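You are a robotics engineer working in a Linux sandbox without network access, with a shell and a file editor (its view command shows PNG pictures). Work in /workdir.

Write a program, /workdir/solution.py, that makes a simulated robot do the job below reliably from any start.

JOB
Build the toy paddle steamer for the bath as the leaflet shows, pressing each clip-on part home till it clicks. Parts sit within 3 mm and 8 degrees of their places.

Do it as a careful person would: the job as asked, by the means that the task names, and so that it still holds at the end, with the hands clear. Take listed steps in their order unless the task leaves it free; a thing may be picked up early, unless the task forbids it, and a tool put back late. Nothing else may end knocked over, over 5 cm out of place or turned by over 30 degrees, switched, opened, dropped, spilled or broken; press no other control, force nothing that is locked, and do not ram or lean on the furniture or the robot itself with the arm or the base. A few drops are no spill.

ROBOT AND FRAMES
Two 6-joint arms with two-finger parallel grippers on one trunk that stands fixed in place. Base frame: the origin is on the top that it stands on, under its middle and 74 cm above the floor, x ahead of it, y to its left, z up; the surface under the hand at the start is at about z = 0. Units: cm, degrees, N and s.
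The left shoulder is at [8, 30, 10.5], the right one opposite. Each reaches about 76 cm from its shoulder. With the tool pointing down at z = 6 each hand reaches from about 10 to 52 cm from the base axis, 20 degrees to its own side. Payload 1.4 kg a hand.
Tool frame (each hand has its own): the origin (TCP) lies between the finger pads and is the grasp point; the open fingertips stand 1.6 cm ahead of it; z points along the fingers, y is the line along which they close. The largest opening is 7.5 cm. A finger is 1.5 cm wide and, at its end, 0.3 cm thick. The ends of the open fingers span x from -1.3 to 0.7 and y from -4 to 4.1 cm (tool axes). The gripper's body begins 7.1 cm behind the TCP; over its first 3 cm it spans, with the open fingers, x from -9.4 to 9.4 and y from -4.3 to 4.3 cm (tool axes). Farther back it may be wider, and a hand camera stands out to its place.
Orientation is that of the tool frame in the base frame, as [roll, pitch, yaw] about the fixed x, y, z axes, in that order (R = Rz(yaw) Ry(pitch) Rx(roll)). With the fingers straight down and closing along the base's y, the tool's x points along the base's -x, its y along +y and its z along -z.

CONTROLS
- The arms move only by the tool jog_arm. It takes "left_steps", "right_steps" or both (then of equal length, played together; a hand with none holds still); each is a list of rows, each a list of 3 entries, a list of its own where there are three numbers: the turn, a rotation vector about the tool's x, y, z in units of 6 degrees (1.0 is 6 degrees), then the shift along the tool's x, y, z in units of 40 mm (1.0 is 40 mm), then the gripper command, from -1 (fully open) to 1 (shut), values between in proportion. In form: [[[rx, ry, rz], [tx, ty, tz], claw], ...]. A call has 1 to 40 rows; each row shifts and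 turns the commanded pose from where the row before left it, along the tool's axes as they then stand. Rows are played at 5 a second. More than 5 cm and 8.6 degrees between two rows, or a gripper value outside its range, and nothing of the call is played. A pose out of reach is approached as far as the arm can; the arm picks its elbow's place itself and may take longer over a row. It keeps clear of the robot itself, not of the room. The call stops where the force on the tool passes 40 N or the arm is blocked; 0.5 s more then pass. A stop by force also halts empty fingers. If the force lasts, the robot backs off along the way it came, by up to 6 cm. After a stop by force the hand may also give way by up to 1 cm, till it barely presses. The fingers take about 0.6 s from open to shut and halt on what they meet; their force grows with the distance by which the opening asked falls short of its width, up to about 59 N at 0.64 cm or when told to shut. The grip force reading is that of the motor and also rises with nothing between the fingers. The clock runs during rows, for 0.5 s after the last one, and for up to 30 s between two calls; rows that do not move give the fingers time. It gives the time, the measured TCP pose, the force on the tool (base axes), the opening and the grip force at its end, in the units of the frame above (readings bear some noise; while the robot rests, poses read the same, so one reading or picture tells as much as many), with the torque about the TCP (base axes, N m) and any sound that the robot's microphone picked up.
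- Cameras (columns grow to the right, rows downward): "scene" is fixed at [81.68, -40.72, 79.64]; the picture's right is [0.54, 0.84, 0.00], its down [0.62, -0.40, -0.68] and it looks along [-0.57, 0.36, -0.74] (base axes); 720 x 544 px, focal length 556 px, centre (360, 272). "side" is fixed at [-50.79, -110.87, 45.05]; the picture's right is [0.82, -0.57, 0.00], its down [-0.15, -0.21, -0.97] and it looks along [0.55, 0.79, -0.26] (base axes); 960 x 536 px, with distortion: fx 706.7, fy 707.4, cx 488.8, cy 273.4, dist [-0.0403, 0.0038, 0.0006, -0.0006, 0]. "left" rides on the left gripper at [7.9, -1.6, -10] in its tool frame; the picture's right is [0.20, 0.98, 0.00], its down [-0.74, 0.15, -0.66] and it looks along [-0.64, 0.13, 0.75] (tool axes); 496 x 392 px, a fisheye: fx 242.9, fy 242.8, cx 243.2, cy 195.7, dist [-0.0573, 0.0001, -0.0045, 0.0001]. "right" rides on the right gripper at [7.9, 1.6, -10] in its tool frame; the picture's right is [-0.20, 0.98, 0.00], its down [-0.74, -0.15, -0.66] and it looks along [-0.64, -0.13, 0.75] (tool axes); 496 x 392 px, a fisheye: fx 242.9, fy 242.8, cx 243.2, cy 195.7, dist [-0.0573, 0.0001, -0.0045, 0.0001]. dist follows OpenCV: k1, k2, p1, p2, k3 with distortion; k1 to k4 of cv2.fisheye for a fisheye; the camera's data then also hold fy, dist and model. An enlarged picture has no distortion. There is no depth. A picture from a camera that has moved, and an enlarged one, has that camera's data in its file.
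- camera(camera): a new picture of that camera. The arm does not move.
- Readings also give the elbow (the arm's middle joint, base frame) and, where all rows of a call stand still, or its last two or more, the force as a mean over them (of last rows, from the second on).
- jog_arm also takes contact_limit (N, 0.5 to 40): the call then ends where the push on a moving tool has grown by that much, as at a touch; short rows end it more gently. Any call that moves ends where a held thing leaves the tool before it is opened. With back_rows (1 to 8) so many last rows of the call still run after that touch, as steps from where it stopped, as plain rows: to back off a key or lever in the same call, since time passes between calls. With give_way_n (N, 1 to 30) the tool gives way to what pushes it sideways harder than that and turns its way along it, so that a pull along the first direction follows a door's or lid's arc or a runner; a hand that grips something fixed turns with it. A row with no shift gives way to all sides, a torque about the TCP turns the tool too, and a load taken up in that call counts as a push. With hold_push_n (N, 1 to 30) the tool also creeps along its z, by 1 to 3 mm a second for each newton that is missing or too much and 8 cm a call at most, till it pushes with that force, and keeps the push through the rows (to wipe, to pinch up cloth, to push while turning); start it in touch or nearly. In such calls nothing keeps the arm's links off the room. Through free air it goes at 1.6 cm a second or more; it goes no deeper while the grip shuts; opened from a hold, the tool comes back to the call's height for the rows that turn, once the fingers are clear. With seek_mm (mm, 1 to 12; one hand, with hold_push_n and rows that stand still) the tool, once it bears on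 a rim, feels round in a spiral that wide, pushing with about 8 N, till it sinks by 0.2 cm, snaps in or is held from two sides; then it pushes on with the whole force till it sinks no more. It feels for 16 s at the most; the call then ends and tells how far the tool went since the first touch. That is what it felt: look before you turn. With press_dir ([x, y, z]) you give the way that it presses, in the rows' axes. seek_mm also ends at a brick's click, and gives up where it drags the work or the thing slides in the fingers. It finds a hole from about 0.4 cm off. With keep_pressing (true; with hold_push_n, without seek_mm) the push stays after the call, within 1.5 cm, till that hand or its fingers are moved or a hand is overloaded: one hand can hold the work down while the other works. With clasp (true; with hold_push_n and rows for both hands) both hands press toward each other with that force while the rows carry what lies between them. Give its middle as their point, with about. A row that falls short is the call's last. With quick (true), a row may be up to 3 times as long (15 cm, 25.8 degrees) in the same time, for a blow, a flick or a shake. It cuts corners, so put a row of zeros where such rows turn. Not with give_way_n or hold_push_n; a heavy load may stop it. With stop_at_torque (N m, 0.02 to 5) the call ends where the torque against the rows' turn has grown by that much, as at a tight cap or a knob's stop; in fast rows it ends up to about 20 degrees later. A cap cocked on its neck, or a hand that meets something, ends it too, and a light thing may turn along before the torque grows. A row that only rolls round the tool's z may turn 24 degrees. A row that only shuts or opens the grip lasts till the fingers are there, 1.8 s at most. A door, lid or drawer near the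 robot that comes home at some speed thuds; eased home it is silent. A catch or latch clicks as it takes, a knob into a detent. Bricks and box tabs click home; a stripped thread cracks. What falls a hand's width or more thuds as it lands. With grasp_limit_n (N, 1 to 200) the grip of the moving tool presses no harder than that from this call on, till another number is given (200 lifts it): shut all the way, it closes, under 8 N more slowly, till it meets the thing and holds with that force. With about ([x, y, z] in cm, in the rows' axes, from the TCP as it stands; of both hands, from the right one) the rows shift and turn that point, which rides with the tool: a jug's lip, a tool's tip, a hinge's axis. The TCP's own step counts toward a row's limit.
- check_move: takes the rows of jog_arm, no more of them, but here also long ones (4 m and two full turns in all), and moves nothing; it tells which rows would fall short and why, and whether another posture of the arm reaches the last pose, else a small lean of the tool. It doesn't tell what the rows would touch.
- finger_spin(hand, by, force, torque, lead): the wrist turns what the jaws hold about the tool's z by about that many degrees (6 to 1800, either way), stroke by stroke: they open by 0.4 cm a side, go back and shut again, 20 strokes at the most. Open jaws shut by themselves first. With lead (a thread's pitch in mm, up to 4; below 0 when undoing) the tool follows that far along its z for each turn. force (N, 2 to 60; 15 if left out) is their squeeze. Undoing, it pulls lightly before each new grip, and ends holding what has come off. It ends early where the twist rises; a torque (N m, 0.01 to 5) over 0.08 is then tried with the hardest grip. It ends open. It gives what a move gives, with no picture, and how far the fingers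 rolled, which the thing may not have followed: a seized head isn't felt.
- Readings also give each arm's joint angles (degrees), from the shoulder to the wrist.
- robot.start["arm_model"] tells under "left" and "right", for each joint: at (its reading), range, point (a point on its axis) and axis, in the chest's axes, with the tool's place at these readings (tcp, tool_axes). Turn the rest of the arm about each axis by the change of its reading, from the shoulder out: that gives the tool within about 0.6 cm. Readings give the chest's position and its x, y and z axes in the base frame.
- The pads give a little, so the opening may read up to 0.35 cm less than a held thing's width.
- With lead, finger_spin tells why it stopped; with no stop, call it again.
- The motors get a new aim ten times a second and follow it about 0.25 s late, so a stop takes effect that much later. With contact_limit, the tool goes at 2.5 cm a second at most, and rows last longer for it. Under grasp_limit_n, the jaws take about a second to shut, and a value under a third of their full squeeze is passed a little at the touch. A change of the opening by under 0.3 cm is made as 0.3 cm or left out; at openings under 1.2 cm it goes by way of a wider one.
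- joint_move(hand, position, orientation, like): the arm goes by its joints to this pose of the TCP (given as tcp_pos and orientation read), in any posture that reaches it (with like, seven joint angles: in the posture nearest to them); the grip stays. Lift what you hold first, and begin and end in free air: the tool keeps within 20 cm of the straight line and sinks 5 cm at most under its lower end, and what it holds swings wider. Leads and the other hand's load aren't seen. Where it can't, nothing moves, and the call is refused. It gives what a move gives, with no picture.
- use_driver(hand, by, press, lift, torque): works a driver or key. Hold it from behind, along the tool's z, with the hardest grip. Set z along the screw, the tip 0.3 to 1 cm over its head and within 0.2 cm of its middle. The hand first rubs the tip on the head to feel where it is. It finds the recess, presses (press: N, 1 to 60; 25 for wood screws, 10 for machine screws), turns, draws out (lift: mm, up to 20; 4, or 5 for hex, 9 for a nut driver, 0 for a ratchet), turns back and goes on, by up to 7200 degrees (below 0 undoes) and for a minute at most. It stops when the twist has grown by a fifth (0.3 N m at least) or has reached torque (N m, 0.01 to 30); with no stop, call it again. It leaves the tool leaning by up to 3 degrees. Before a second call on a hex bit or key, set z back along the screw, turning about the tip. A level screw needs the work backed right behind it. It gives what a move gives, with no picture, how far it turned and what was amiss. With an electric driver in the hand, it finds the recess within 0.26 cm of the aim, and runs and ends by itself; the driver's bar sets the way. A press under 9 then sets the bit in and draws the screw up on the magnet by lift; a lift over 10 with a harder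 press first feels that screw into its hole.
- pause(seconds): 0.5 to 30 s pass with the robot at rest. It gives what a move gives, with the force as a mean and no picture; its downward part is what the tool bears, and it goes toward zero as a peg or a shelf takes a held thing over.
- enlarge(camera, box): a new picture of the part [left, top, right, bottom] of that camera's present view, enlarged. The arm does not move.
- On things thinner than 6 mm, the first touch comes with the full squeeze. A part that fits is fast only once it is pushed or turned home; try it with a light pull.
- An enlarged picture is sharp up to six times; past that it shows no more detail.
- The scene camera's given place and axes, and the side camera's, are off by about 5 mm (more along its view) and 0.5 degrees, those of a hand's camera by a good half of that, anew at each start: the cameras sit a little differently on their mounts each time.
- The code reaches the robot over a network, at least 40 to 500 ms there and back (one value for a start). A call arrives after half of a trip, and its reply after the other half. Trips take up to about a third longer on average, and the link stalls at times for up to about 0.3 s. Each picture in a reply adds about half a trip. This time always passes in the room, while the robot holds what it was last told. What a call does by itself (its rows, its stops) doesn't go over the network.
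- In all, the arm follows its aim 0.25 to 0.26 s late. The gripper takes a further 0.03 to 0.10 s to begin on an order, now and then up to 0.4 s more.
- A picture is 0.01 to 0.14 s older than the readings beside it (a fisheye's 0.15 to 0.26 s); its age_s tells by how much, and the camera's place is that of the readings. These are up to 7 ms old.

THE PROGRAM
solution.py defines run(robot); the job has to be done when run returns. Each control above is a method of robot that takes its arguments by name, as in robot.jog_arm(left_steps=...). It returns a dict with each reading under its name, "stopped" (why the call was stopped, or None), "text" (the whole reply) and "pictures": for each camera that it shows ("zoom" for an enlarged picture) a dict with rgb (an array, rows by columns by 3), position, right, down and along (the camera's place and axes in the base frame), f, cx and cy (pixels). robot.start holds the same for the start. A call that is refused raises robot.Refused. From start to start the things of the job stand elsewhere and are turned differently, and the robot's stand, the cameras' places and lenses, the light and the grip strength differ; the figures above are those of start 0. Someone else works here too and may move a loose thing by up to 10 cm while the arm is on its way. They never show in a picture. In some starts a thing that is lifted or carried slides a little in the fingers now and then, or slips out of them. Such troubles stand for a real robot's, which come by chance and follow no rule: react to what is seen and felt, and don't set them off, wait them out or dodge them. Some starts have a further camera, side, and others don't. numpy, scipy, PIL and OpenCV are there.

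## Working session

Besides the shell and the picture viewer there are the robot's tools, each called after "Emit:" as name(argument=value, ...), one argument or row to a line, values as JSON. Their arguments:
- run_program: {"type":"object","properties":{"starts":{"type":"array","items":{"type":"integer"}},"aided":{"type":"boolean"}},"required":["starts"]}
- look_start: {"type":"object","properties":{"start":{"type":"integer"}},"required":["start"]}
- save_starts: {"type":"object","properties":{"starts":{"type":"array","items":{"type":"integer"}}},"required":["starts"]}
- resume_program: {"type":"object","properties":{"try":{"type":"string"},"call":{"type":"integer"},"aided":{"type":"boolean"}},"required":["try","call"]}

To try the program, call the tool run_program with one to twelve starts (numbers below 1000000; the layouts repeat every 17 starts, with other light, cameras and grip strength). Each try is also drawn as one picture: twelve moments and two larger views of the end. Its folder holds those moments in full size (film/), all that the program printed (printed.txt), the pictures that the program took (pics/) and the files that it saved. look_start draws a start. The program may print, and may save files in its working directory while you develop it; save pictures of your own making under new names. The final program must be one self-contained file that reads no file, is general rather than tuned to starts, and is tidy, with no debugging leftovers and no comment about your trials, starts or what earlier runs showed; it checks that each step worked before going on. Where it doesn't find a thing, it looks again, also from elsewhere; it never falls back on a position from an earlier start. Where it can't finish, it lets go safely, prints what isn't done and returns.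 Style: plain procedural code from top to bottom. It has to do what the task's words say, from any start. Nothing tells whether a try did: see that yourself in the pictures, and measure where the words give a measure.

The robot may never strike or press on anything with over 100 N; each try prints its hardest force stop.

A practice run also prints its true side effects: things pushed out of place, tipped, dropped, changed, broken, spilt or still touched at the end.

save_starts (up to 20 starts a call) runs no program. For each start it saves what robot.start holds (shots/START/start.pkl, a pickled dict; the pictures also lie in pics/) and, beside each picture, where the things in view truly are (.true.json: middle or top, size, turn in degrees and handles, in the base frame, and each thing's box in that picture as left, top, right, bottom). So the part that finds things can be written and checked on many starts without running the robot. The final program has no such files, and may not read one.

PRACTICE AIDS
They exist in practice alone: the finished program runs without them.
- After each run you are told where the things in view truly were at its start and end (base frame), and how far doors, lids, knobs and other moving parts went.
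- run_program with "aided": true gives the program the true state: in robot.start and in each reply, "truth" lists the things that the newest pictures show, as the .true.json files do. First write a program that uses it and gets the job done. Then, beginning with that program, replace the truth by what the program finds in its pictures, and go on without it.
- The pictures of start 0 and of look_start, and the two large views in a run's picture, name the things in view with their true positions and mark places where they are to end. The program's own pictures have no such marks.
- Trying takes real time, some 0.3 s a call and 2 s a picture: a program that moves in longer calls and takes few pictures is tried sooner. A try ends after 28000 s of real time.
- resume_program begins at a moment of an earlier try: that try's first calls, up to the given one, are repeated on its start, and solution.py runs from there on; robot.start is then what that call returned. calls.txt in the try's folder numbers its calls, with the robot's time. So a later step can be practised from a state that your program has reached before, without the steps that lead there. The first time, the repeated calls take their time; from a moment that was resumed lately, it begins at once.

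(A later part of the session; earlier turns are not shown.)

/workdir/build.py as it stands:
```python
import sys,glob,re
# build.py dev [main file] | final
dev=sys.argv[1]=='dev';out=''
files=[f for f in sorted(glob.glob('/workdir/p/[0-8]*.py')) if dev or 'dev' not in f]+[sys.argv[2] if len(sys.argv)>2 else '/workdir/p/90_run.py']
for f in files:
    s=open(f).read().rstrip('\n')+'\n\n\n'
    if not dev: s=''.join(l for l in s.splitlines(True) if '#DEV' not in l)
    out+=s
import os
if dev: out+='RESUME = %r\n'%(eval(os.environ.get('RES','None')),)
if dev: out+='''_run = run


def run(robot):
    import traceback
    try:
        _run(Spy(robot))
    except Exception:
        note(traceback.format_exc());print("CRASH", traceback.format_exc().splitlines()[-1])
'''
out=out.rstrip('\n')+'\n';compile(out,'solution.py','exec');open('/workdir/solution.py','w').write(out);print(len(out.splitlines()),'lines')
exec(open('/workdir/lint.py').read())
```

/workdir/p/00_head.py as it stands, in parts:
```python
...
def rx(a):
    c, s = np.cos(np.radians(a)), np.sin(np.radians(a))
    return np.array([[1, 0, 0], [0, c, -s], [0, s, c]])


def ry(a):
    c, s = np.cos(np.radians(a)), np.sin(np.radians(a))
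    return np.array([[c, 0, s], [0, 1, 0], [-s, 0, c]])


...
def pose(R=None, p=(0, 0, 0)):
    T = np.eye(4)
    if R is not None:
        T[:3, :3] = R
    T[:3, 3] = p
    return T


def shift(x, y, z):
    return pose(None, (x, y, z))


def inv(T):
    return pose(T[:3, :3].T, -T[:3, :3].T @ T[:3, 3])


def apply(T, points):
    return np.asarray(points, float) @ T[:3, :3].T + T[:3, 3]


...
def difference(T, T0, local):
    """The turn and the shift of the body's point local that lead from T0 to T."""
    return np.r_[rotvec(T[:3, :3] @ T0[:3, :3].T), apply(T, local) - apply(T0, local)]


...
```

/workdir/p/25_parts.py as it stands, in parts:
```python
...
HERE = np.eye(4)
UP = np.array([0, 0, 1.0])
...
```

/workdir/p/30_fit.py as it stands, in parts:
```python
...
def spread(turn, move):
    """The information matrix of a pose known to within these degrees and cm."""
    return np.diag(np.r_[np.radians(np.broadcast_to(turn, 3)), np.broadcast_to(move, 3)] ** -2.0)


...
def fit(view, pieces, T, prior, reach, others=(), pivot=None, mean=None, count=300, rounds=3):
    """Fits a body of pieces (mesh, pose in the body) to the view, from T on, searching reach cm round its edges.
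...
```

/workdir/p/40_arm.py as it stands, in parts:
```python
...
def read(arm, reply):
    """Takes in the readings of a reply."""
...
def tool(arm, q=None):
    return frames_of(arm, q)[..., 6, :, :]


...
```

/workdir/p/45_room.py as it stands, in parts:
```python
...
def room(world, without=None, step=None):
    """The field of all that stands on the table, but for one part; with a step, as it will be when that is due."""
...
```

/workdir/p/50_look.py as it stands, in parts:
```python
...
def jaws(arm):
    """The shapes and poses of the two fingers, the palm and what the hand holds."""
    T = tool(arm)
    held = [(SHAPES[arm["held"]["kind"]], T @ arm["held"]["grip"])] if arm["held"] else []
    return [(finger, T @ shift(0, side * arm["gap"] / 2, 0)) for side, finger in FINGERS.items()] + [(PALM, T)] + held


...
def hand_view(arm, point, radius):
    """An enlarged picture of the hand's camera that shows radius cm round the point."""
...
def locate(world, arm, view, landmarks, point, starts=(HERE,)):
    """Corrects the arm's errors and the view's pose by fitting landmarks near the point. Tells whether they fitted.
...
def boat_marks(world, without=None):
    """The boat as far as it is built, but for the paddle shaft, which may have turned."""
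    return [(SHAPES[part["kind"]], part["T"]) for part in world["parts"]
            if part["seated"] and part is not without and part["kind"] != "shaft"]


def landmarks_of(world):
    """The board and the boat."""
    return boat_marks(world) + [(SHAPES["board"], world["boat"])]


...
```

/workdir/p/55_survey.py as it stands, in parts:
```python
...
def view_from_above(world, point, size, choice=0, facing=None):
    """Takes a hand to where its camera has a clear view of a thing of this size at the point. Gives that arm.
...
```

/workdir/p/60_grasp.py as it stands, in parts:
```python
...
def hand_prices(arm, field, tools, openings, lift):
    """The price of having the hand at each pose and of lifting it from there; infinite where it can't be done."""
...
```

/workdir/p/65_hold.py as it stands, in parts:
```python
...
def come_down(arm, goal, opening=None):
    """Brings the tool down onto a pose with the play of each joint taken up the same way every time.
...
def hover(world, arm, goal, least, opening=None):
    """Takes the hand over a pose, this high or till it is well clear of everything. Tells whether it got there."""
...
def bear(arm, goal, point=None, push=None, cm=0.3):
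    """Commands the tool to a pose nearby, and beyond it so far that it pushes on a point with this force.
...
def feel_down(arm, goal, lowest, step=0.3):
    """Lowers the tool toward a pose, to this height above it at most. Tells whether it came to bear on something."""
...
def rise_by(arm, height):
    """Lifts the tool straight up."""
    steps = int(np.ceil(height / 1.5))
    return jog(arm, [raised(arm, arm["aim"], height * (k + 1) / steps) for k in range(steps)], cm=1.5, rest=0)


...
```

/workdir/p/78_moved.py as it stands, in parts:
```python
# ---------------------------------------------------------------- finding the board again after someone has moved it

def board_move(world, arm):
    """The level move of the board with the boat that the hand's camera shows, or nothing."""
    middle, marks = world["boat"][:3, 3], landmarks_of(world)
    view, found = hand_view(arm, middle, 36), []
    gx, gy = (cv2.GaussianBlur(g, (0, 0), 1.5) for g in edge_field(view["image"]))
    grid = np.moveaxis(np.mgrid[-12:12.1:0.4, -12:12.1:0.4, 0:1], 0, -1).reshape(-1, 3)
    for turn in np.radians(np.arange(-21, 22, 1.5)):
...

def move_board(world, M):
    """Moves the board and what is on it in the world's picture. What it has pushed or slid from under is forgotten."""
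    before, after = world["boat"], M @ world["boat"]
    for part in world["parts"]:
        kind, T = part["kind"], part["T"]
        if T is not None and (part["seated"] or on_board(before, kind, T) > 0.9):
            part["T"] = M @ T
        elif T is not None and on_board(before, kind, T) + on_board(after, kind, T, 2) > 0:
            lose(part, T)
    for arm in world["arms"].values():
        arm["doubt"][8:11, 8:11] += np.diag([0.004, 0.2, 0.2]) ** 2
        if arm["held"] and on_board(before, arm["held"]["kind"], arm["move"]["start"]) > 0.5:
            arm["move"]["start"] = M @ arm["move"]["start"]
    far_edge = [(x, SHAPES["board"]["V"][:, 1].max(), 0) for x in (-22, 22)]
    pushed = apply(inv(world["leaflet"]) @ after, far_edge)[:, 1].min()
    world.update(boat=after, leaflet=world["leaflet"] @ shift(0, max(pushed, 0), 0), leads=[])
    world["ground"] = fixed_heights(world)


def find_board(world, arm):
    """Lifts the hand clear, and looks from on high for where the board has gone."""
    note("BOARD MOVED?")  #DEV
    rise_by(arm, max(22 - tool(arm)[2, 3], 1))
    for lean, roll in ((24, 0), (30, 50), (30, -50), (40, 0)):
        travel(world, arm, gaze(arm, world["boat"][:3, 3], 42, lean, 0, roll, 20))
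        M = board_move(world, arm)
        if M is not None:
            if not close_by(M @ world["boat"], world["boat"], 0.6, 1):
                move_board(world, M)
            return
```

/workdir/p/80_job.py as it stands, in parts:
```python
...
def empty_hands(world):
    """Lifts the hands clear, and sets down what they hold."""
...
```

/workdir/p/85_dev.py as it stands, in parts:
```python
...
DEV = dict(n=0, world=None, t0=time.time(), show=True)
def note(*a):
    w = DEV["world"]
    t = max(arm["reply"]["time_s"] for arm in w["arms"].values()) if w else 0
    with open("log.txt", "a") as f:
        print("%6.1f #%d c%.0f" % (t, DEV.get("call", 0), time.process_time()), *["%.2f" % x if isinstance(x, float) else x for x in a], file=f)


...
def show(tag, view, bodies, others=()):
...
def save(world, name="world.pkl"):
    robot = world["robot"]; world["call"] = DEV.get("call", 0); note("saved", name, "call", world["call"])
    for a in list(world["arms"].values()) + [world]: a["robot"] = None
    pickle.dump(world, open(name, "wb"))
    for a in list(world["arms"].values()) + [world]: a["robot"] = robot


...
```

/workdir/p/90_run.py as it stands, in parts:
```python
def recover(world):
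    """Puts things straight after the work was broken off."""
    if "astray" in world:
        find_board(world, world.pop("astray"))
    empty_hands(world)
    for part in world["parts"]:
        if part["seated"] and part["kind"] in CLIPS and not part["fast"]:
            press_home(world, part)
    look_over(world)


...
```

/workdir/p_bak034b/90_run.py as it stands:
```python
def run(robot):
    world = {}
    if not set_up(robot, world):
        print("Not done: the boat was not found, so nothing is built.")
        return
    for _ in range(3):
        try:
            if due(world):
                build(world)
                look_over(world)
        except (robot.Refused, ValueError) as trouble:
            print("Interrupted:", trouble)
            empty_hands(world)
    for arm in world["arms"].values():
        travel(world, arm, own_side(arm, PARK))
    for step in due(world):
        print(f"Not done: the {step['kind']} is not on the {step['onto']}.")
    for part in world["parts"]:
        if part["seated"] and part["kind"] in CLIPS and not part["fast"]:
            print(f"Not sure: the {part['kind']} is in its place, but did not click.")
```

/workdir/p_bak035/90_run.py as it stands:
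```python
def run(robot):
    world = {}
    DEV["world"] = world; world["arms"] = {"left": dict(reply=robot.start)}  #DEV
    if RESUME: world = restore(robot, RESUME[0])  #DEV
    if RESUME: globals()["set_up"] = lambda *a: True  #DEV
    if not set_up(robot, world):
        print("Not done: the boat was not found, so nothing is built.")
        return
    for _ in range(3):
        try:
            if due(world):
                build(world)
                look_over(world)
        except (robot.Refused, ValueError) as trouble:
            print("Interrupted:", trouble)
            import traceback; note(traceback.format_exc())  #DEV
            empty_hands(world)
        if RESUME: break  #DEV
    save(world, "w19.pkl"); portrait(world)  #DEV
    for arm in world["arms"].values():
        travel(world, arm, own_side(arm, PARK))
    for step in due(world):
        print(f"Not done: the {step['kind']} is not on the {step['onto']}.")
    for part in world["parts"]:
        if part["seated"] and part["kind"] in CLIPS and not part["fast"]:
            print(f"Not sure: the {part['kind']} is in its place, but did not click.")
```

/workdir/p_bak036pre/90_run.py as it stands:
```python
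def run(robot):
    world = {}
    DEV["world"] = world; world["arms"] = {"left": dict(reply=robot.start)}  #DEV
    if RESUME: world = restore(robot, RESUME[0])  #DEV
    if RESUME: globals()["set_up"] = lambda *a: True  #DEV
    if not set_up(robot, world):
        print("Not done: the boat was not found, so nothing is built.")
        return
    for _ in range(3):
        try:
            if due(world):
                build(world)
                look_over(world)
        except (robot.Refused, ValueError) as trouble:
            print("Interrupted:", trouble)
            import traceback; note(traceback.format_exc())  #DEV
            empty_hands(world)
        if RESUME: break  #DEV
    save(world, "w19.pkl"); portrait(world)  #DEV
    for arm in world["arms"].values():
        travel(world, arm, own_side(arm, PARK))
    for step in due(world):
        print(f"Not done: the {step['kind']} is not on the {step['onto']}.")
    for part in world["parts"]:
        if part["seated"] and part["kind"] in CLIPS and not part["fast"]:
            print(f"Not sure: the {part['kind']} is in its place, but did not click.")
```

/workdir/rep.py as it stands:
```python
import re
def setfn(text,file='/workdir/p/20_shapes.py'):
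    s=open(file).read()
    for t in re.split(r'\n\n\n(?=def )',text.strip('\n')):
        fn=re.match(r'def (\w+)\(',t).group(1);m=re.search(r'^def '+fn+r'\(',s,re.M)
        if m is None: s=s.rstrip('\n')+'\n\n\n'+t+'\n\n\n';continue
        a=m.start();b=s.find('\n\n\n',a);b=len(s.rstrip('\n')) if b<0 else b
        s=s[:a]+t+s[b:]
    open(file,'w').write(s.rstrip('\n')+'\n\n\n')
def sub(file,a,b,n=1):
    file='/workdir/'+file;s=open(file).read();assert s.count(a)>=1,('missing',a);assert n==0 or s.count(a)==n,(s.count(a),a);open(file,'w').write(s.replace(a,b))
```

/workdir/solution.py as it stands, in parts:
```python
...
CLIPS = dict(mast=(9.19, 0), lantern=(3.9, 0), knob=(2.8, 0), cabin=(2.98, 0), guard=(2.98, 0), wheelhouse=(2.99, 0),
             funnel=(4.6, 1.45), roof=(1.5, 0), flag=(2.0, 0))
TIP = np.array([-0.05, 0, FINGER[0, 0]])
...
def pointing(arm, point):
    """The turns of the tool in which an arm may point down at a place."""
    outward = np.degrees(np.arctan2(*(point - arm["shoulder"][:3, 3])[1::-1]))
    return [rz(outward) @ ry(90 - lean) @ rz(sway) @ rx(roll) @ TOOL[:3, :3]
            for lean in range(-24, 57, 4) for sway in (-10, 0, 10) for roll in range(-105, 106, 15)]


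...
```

```bash
cd /workdir && python - <<'E'
from rep import *
s=open('p/78_moved.py').read()
s=s.replace('''def find_board(world, arm):''','''def boat_move(world):
    """The move by which the boat is seen to lie off its place in the cradle."""
    boat, marks, middle = world["boat"], boat_marks(world), world["boat"][:3, 3]
    arm = view_from_above(world, middle, 12)
    view, prior, results = hand_view(arm, middle, 17), spread(4, 0.6), []
    for side in (0, 1, -1):
        for end in (0, 1, -1):
            M = boat @ pose(rx(9 * side) @ ry(-3 * end), 0.6 * np.array([end, side, bool(end or side)])) @ inv(boat)
            T = fit(view, marks, M, prior, 0.5, jaws(arm), middle, M, 400)["T"]
            results.append(fit(view, marks, T, prior, 0.1, jaws(arm), middle, M, 700, 1))
    best = max(results, key=lambda result: result["support"])
    note("boat move", [round(r["support"], 2) for r in results], np.degrees(difference(best["T"], HERE, middle)[:3]), difference(best["T"], HERE, middle)[3:])  #DEV
    show("boat", view, [(s, best["T"] @ T) for s, T in marks], jaws(arm))  #DEV
    return best["T"] if best["support"] > max(results[0]["support"] - 0.01, 0.45) else HERE


def push_flank(world, M, point, outward):
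    """Pushes with the fingertips on the boat, which lies off by M, till its flank is back at the point."""
    askew = dict(world, parts=[dict(part, T=M @ part["T"]) if part["seated"] else part for part in world["parts"]])
    way, ends, options = outward * (max((apply(M, point) - point) @ outward, 0) + 0.7), room(world), []
    for arm in world["arms"].values():
        for gap in (0.35, 0.8):
            tools = np.array([pose(R, point + gap * outward - R @ TIP) for R in pointing(arm, point)])
            prices = gap + sum(hand_prices(arm, field, poses, np.zeros(len(tools)), 4)
                               for field, poses in ((ends, tools), (room(askew), shift(*way) @ tools)))
            options.append((prices.min(), arm, tools[prices.argmin()]))
    price, arm, goal = min(options, key=lambda option: option[0])
    note("PUSH FLANK", point, outward, price, arm["hand"], goal[:3, 2])  #DEV
    if price < np.inf and hover(askew, arm, shift(*way) @ goal, 4, 0):
        locate(world, arm, hand_view(arm, point, 40), landmarks_of(world)[-1:], point)
        if come_down(arm, shift(*way + 3 * UP) @ goal) and not feel_down(arm, shift(*way) @ goal, 0, 0.6):
            for left in np.linspace(way, -0.3 * outward, 6)[1:]:
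                bear(arm, shift(*left) @ goal, point, -3 * outward)
                note("      flank", (tool(arm) - goal)[:3, 3], arm["force"])  #DEV
            bear(arm, shift(*way) @ goal)
        rise_by(arm, 6)


def back_in_cradle(world):
    """Pushes the hull off the cradle's blocks where a jolt has made it ride on them."""
    boat = world["boat"]
    points, outward = apply(boat, FLANKS[:, 0]), FLANKS[:, 1] @ boat[:3, :3].T
    pushes = np.zeros(len(FLANKS))
    for _ in range(6):
        M = boat_move(world)
        feet = points - 2.6 * UP
        out = ((apply(M, feet) - feet) * (outward + 0.5 * UP)).sum(1)
        note("   flanks out", out)  #DEV
        if out.max() < 0.45:
            return
        k = np.argmax(out - 0.3 * pushes)
        pushes[k] += 1
        push_flank(world, M, points[k], outward[k])


def find_board(world, arm):''')
s=s.replace('''                move_board(world, M)
''','''                move_board(world, M)
''')
s=s.replace('''someone has moved it

''','''someone has moved it

# Places on the outside of the hull where a fingertip may push, each with its outward direction.
FLANKS = np.array([[(13.09, 0, 2.6), (1, 0, 0)], [(-12.8, 0, 2.6), (-1, 0, 0)]]
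                  + [[(x, 4.3 * side, 2.6), (0, side, 0)] for x in (-8, 6) for side in (1, -1)])


''',1)
open('p/78_moved.py','w').write(s)
sub('p/90_run.py','''    empty_hands(world)
    for part in world["parts"]:
        if part["seated"] and part["kind"] in CLIPS and not part["fast"]:
            press_home''','''    empty_hands(world)
    save(world, "wr.pkl")  #DEV
    back_in_cradle(world)
    for part in world["parts"]:
        if part["seated"] and part["kind"] in CLIPS and not part["fast"]:
            press_home''')
E
RES="('/workdir/runs/035_start396/w03.pkl',3,6)" python build.py dev; sed -n 141,166p p/30_fit.py
```

```text
3109 lines
def fit(view, pieces, T, prior, reach, others=(), pivot=None, mean=None, count=300, rounds=3):
    """Fits a body of pieces (mesh, pose in the body) to the view, from T on, searching reach cm round its edges.

    The prior is the information matrix of the pose mean (else T), taken about the body's point pivot.
    """
    pivot = apply(pieces[0][1], pieces[0][0]["middle"]) if pivot is None else pivot
    mean = T if mean is None else mean
    result = dict(T=T, support=0.0, points=0, data=0 * prior)
    for k in range(rounds):
        centre, points = apply(T, pivot), edge_points(view, [(shape, T @ M) for shape, M in pieces], others, count)
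        if len(points["uv"]) < 8:
            break
        scale = view["f"] / np.median(apply(inv(view["T"]), points["X"])[:, 2])
        px = int(np.clip(reach * scale / 2.5 ** k, 3, 40))
        J, (where, strength) = sensitivity(view, points, centre), edge_peaks(view, points, px)
        off, d = difference(T, mean, pivot), np.zeros(6)
        for share in (0.6, 0.45, 0.33, 0.25, 0.18, 0.13, 0.1):
            sigma = max(share * px, 0.8)
            w, aim = match(J, where, strength, d, sigma)
            JW = J.T * (w / sigma ** 2)
            d = np.linalg.solve(JW @ J + prior, JW @ aim - prior @ off)
        T = nudge(T, d, centre)
        w, worth = match(J, where, strength, d, 0.8)[0], np.where(points["border"], 1.0, 0.4)
        result = dict(T=T, support=w @ worth / worth.sum(), points=len(w), data=JW @ J)
    return result
```

Emit:
resume_program(
  try="035_start396",
  call=459,
)

```text
start 396: the program ran to its end; ended at 1270 s after 364 calls; force stops 0; side effects: none; picture: runs/037_start396/film.png
truly, at the start (base frame, cm): ballast weight middle [50.5, 44.9, 1.3], turned 90.0 degrees; clockwork motor middle [35.9, 37.5, 3.6], turned -28.0 degrees; paddle shaft middle [43.4, 23.4, 3.5], turned -90.0 degrees; boat deck middle [20.6, 2.1, 1.6], turned -169.0 degrees; life ring middle [29.9, 19.7, 1.3], turned -135.0 degrees; life ring middle [32.4, 45.9, 0.4], turned 63.0 degrees; cargo barrel middle [50.1, 34.2, 2.2], turned -108.0 degrees; lookout basket middle [19.9, 18.1, 0.8], turned 86.0 degrees; winding knob middle [43.3, 38.9, 1.5], turned 175.0 degrees; boat cabin middle [40.3, -23.6, 2.9], turned -46.0 degrees; paddle guard middle [30.4, -11.8, 2.1], turned -173.0 degrees; boat funnel middle [41.2, -14.8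, 1.9], turned 23.0 degrees; paddle guard middle [15.3, -14.1, 1.2], turned -172.0 degrees; boat funnel middle [34.3, -39.0, 1.0], turned -101.0 degrees; wheelhouse middle [52.8, -28.9, 1.5], turned 2.0 degrees; wheelhouse roof middle [44.0, -36.6, 1.5], turned 76.0 degrees
truly, at the end (base frame, cm): ballast weight middle [49.4, 0.6, 2.6], turned 88.0 degrees; clockwork motor middle [49.6, 11.0, 4.1], turned -92.0 degrees; paddle shaft middle [36.4, 5.8, 3.5], turned -139.0 degrees; boat deck middle [49.4, 4.1, 5.7], turned -92.0 degrees; life ring middle [37.3, 21.7, 1.3], turned -136.0 degrees; life ring middle [32.4, 45.9, 0.4], turned 63.0 degrees; cargo barrel middle [58.0, 35.5, 2.2], turned -100.0 degrees; lookout basket middle [20.1, 18.3, 0.8], turned 86.0 degrees; winding knob middle [51.2, 40.5, 1.5], turned 174.0 degrees; boat cabin middle [46.5, -21.9, 2.9], turned -47.0 degrees; paddle guard middle [36.9, -9.8, 2.1], turned -174.0 degrees; boat funnel middle [47.6, -13.1, 1.9], turned 22.0 degrees; paddle guard middle [15.3, -14.1, 1.2], turned -172.0 degrees; boat funnel middle [34.3, -39.0, 1.0], turned -101.0 degrees; wheelhouse middle [58.7, -28.2, 1.5], turned -2.0 degrees; wheelhouse roof middle [47.4, -36.5, 0.8], turned 12.0 degrees
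Broken off: the board is not where it was
Not done: the shaft is not on the hull.
Not done: the barrel is not on the deck.
Not done: the knob is not on the motor.
Not done: the cabin is not on the deck.
Not done: the guard is not on the deck.
Not done: the guard is not on the deck.
Not done: the wheelhouse is not on the cabin.
Not done: the funnel is not on the cabin.
Not done: the funnel is not on the cabin.
Not done: the ring is not on the guard.
Not done: the ring is not on the guard.
Not done: the roof is not on the wheelhouse.
Not done: the basket is not on the mast.
Not done: the flag is not on the mast.
```

```bash
cd /workdir && cut -c1-190 runs/037_start396/log.txt | grep -v "   pic\|rested\|hover\|travel\|suited\|File\|\^\^" | sed -n 20,150p
```

```text
 689.1 #482 c3 locate left reach 0.40 support 0.20 n 268 [ 0.1   0.37 -0.28] [-0.41 -0.15 -0.11] chi 17.6
 689.1 #482 c3 Traceback (most recent call last):
    build(world)
    done = do_step(world, step)
    carry(world, move)
    elif fits and fit_on(world, move, end):
    look_at_boat(world, arm, base, end[:3, 3], 20)
    if loaded or not locate(world, arm, view, marks, point):
    raise BoardMoved("the board is not where it was")
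<run_path>.BoardMoved: the board is not where it was

 689.1 #482 c3 BOARD MOVED?
 696.6 #485 c6 board move support 0.78 n 333 [-0.   -0.   -0.04  6.91  1.63 -0.05]
 696.6 #485 c6 LOST lantern
 696.6 #485 c6 LOST wheelhouse
 696.6 #485 c6 LOST ring
 696.6 #485 c6 LOST roof
 702.1 #486 c6 PUT BACK deck 0.16
 707.1 #489 c6 locate left reach 0.73 support 0.74 n 343 [0.04 0.38 0.82] [ 0.02 -0.36 -0.04] chi 14.7
 707.1 #490 c7 refit deck support 0.82 n 569 [1.75 0.37 0.26] [-0.02  0.03  0.05]
 712.1 #492 c7       down 0.71 [-0.    0.08  0.77] [ 1.  -0.7  3.8]
 713.2 #493 c7       down 0.46 [-0.01  0.08  0.63] [-0.5  0.   7.4]
 717.1 #497 c7 refit deck support 0.83 n 597 [-1.16 -3.36  0.01] [ 0.09 -0.22 -0.24]
 719.7 #498 c7 saved wr.pkl call 498
 730.3 #501 c7 locate right reach 0.85 support 0.68 n 663 [-0.13  0.21  0.34] [-0.08  0.   -0.19] chi 4.1
 730.3 #502 c8 boat move [np.float64(0.74), np.float64(0.48), np.float64(0.75), np.float64(0.37), np.float64(0.33), np.float64(0.37), np.float64(0.74), np.float64(0.47), np.float64(0.74)] [ 
 730.3 #502 c8    flanks out [ 0.39  0.53 -1.02  1.8  -1.25  2.  ]
 730.3 #502 c8 PUSH FLANK [45.68 -4.41  3.5 ] [-1.    0.05  0.  ] 1.40 right [ 0.58  0.17 -0.8 ]
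 740.2 #505 c8 locate right reach 0.51 support 0.72 n 501 [-0.24  0.11  0.33] [ 0.03 -0.15 -0.18] chi 6.3
 744.9 #507 c8       down 2.39 [ 0.01 -0.02  2.36] [-0.9  0.6  2.2]
 746.3 #508 c8       down 1.79 [-0.   -0.02  1.73] [0.2 0.1 2.5]
 747.8 #509 c8       down 1.19 [ 0.   -0.03  1.15] [ 0.2 -0.1  2. ]
 749.2 #510 c8       down 0.59 [ 0.01 -0.1   0.5 ] [ 0.1 -0.3  2.1]
 750.4 #511 c8       down 0.00 [ 0.11 -0.11  0.  ] [-0.6  0.7  1.2]
 752.4 #512 c8       flank [-0.47  0.15  0.17] [-5.2 -3.6  0.4]
 753.7 #513 c8       flank [-0.16  0.17  0.26] [-4.1 -4.1 -0.4]
 754.9 #514 c8       flank [0.24 0.22 0.32] [-5.6 -3.9 -0.1]
 756.1 #515 c8       flank [0.37 0.07 0.13] [-8.3 -4.  -0.5]
 757.3 #516 c8       flank [ 0.39 -0.09 -0.05] [-8.2 -4.2 -0.2]
 768.0 #520 c9 locate right reach 0.50 support 0.67 n 679 [-0.21 -0.04 -0.19] [ 0.17 -0.19 -0.12] chi 3.6
 768.0 #521 c9 boat move [np.float64(0.46), np.float64(0.5), np.float64(0.74), np.float64(0.49), np.float64(0.4), np.float64(0.57), np.float64(0.75), np.float64(0.48), np.float64(0.76)] [0.7
 768.0 #521 c9    flanks out [ 0.24  0.55 -0.5   1.24 -0.12  0.74]
 768.0 #521 c9 PUSH FLANK [46.32  9.58  3.5 ] [-1.    0.05  0.  ] 1.28 left [ 0.69 -0.15 -0.71]
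 785.0 #526 c10 locate left reach 0.51 support 0.76 n 749 [-0.38  0.06 -0.06] [-0.05  0.04 -0.05] chi 3.8
 790.0 #528 c10       down 2.34 [-0.04  0.    2.29] [0.4 0.4 1.6]
 791.4 #529 c10       down 1.74 [-0.03 -0.01  1.73] [-1.2  1.2  2.4]
 792.8 #530 c10       down 1.14 [-0.13  0.06  1.12] [-0.8  0.2  2.3]
 794.2 #531 c10       down 0.54 [-0.09  0.08  0.62] [ 0.4 -0.2  3.4]
 795.5 #532 c10       down 0.00 [-0.16  0.07  0.02] [ 0.2 -0.4  2.4]
 797.5 #533 c10       flank [ 0.07 -0.15  0.49] [-1.3  0.3  0.5]
 798.5 #534 c10       flank [ 0.36 -0.2   0.67] [-4.6  2.1  0.3]
 799.5 #535 c10       flank [ 0.2  -0.08  0.28] [-8.5  1.6 -0.3]
 800.5 #536 c10       flank [ 0.22 -0.04  0.12] [-10.5   2.7   1.2]
 801.6 #537 c10       flank [ 0.25 -0.02 -0.  ] [-9.9  1.9  0.5]
 817.4 #542 c10 locate right reach 0.48 support 0.75 n 671 [ 0.02  0.21 -0.01] [-0.01  0.09 -0.07] chi 1.7
 817.4 #543 c11 boat move [np.float64(0.76), np.float64(0.76), np.float64(0.7), np.float64(0.77), np.float64(0.76), np.float64(0.56), np.float64(0.64), np.float64(0.77), np.float64(0.55)] [ 
 817.4 #543 c11    flanks out [-0.14  0.13  0.08 -0.08 -0.02  0.  ]
 817.4 #543 c11 STEP 19 look_over
 821.1 #545 c11 locate right reach 0.44 support 0.72 n 627 [ 0.09  0.5  -0.  ] [ 0.05  0.07 -0.07] chi 7.0
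 821.1 #546 c11 locate right reach 0.09 support 0.74 n 515 [ 0.03 -0.09 -0.28] [0.02 0.15 0.05] chi 63.2
 821.1 #547 c11 refit motor support 0.72 n 689 [-0.66  0.76 -1.15] [ 0.19  0.17 -0.19]
 821.1 #547 c11 IS ON? motor 0.71 free 0.72 colour 0.56 [-0.52  0.63 -1.66] [ 0.09  0.07 -0.09] True False
 825.5 #549 c12 locate right reach 0.44 support 0.76 n 650 [0.02 0.02 0.1 ] [ 0.44  0.3  -0.03] chi 17.8
 825.5 #550 c12 locate right reach 0.09 support 0.73 n 563 [ 0.18  0.13 -0.33] [-0.09  0.04 -0.  ] chi 51.5
 825.5 #551 c12 refit ballast support 0.57 n 564 [-1.36  1.67 -0.04] [-0.03 -0.12  0.17]
 825.5 #551 c12 IS ON? ballast 0.60 free 0.57 colour 0.89 [ 0.5  -0.43 -0.1 ] [ 0.02 -0.06  0.06] True False
 830.1 #553 c13 locate right reach 0.44 support 0.72 n 688 [-0.16  0.69 -0.21] [-0.17 -0.2  -0.08] chi 14.2
 830.1 #554 c13 locate right reach 0.09 support 0.75 n 571 [ 0.01  0.24 -0.26] [0.05 0.15 0.  ] chi 60.7
 830.1 #555 c13 refit shaft support 0.20 n 380 [ 0.59 -0.94 -0.52] [ 0.34  0.2  -0.31]
 830.1 #555 c13 IS ON? shaft 0.18 free 0.00 colour 0.02 [-0.56  1.05  0.51] [ 0.01 -0.01  0.  ] True False
 833.9 #557 c14 locate right reach 0.21 support 0.71 n 701 [ 0.3  -0.4   0.23] [0.21 0.03 0.1 ] chi 34.9
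 833.9 #558 c14 locate right reach 0.09 support 0.75 n 580 [ 0.03 -0.06 -0.2 ] [0.01 0.13 0.07] chi 51.1
 833.9 #559 c14 refit shaft support 0.21 n 402 [-0.96 -0.44 -0.39] [ 0.37 -0.21  0.19]
 833.9 #559 c14 IS ON? shaft 0.17 free 0.00 colour 0.00 [-3.12  0.76 -0.41] [ 0.02 -0.03  0.  ] True False
 833.9 #559 c14 LOST shaft
 833.9 #559 c14 saved w03b.pkl call 559
 833.9 #559 c14 STEP 3 deck rss ['288768', '135464']
 833.9 #559 c14 FIND shaft [50.27  1.89  3.95]
 837.7 #561 c14 locate right reach 0.35 support 0.70 n 696 [0.05 0.35 0.24] [-0.27  0.03 -0.11] chi 10.5
 837.7 #563 c15 identify [50.27  1.89  2.3 ] [('shaft', '0.63')]
 837.7 #563 c15 FIND lantern [54.68 27.84  0.81]
 849.6 #566 c15 locate left reach 0.49 support 0.81 n 702 [-0.12 -0.04 -0.07] [0.06 0.15 0.01] chi 2.3
 849.6 #568 c16 identify [54.68 27.84  0.81] []
 849.6 #569 c16 identify [62.6  28.97  1.  ] [('lantern', '0.58')]
 849.6 #569 c16 lead lantern 0.58 [63.31 28.21  0.96]
 854.7 #571 c16 locate left reach 0.46 support 0.84 n 978 [ 0.09 -0.46 -0.06] [0.12 0.03 0.15] chi 6.2
 854.7 #572 c17 identify [63.31 28.21  0.96] [('lantern', '0.65')]
 854.7 #572 c17 FIND wheelhouse [ 53.46 -31.8    1.48]
 865.2 #575 c17 locate right reach 0.46 support 0.85 n 810 [0.09 0.35 0.26] [-0.1   0.01 -0.15] chi 5.1
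 865.2 #577 c18 identify [ 53.46 -31.8    1.48] [('wheelhouse', '0.24')]
 865.2 #578 c18 identify [ 60.3  -30.89   1.  ] [('wheelhouse', '0.58')]
 865.2 #578 c18 lead wheelhouse 0.58 [ 59.08 -31.09   1.49]
 871.3 #580 c19 locate right reach 0.44 support 0.86 n 475 [ 0.13 -0.01 -0.11] [0.19 0.17 0.1 ] chi 4.7
 871.3 #581 c19 identify [ 59.08 -31.09   1.49] [('wheelhouse', '0.39')]
 876.4 #583 c19 locate right reach 0.44 support 0.81 n 1002 [-1.01  0.14  0.61] [0.17 0.08 0.12] chi 32.8
 876.4 #584 c20 identify [ 59.08 -31.09   1.49] [('wheelhouse', '0.74')]
 876.4 #584 c20 FIND ring [33.72 43.2   0.39]
 885.9 #587 c20 locate left reach 0.46 support 0.82 n 1007 [ 0.1  -0.08 -0.18] [ 0.   -0.06  0.09] chi 1.7
 885.9 #589 c21 identify [33.72 43.2   0.39] [('ring', '0.68')]
 885.9 #589 c21 FIND roof [ 44.47 -39.36   1.44]
 893.9 #592 c21 locate right reach 0.45 support 0.83 n 804 [0.12 0.34 0.15] [-0.08 -0.09  0.09] chi 5.9
 893.9 #594 c21 identify [ 44.47 -39.36   1.  ] [('roof', '0.83')]
 893.9 #594 c23 plan shaft take 1.69 (best 1.69) put 0.66 total 5.48 (seat best 1.98) h 0 g 161 1.70 end 3 37 [37.1   3.1   3.49] 1.00
 900.7 #596 c23    allowed? every row is in reach
 911.4 #600 c23 locate left reach 0.43 support 0.79 n 600 [-0.1  -0.18 -0.38] [-0.05 -0.12  0.04] chi 4.8
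 911.4 #601 c23 refit shaft support 0.79 n 380 [0.24 0.57 0.75] [-0.15 -0.26  0.15]
 911.4 #601 c23    off [-0.01  0.26  1.  ] gap 0.22 spare 2.2 True
 915.6 #603 c24 refit shaft support 0.79 n 362 [-0.04  0.07 -0.09] [-0.05 -0.08  0.07]
 915.6 #603 c24    off [0.08 0.07 0.07] gap 0.23 spare 2.2 True
 920.2 #605 c24       down 0.63 [-0.05 -0.05  0.93] [0.  0.2 2.4]
 921.5 #606 c24       down 0.18 [-0.04 -0.06  0.53] [ 0.1 -0.7  2.8]
 922.5 #607 c24       down 0.00 [-0.13  0.02  0.23] [ 0.6 -1.1  1.7]
 923.5 #608 c24 at grasp [-0.05 -0.02  0.09] [-0.1 -0.2  1.6]
 926.4 #610 c24 closed gap 1.60 width 1.70 48.40 [ 0.1  0.5 -0.3]
 927.7 #612 c24 refit shaft support 0.80 n 338 [ 0.28 -0.04  0.07] [0.08 0.06 0.33]
 927.7 #612 c24 grip off plan [-0.25  0.34  0.13] [-0.26  0.04 -0.1 ]
 934.4 #615 c24 locate left reach 0.41 support 0.79 n 494 [-0.47  0.1  -0.22] [-0.02  0.03  0.05] chi 6.6
 934.4 #616 c24 refit shaft support 0.82 n 338 [-0.01 -0.   -0.09] [ 0.01 -0.01 -0.01]
 939.4 #618 c24       down 0.79 [-0.06 -0.02  0.77] [-1.4  0.3  1.3]
 940.5 #619 c24       down 0.54 [-0.12 -0.03  0.57] [0.1 1.6 1.8]
 941.5 #620 c24       down 0.29 [-0.05 -0.01  0.3 ] [0.9 0.5 1.2]
 942.5 #621 c24       down 0.04 [-0.03 -0.01 -0.04] [0.6 0.3 2.1]
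 943.6 #622 c24       down -0.21 [-0.1  -0.01 -0.19] [-0.7  1.5  4.7]
 947.9 #626 c24 refit shaft support 0.80 n 414 [-4.14  3.37 -0.18] [ 0.46 -0.02  0.19]
 947.9 #626 c25 plan deck take 1.55 (best 1.30) put 4.44 total 5.99 (seat best 3.08) h 1 g 111 3.93 end 0 1 [50.25  1.39  4.86] 1.00
 954.5 #628 c25    allowed? every row is in reach
 966.2 #632 c25 locate right reach 0.43 support 0.76 n 533 [ 0.1   0.14 -0.15] [ 0.09  0.06 -0.07] chi 2.2
 966.2 #633 c25 refit basket support 0.84 n 418 [-0.04  0.31  0.  ] [-0.06  0.1   0.17]
 966.2 #634 c25 refit deck support 0.77 n 648 [0.83 0.43 0.36] [-0.02 -0.17  0.08]
 966.2 #634 c25    off [-0.03  0.02  1.74] gap 1.03 spare 2.2 True
 970.8 #636 c25 refit deck support 0.77 n 626 [ 0.91  0.41 -0.02] [-0.04  0.03  0.06]
```

```bash
cd /workdir && cp -r p p_bak038 && python build.py final && cp solution.py final_038.py && python build.py dev && grep -n "^RESUME" solution.py
```

```text
2931 lines
3109 lines
3100:RESUME = None
```

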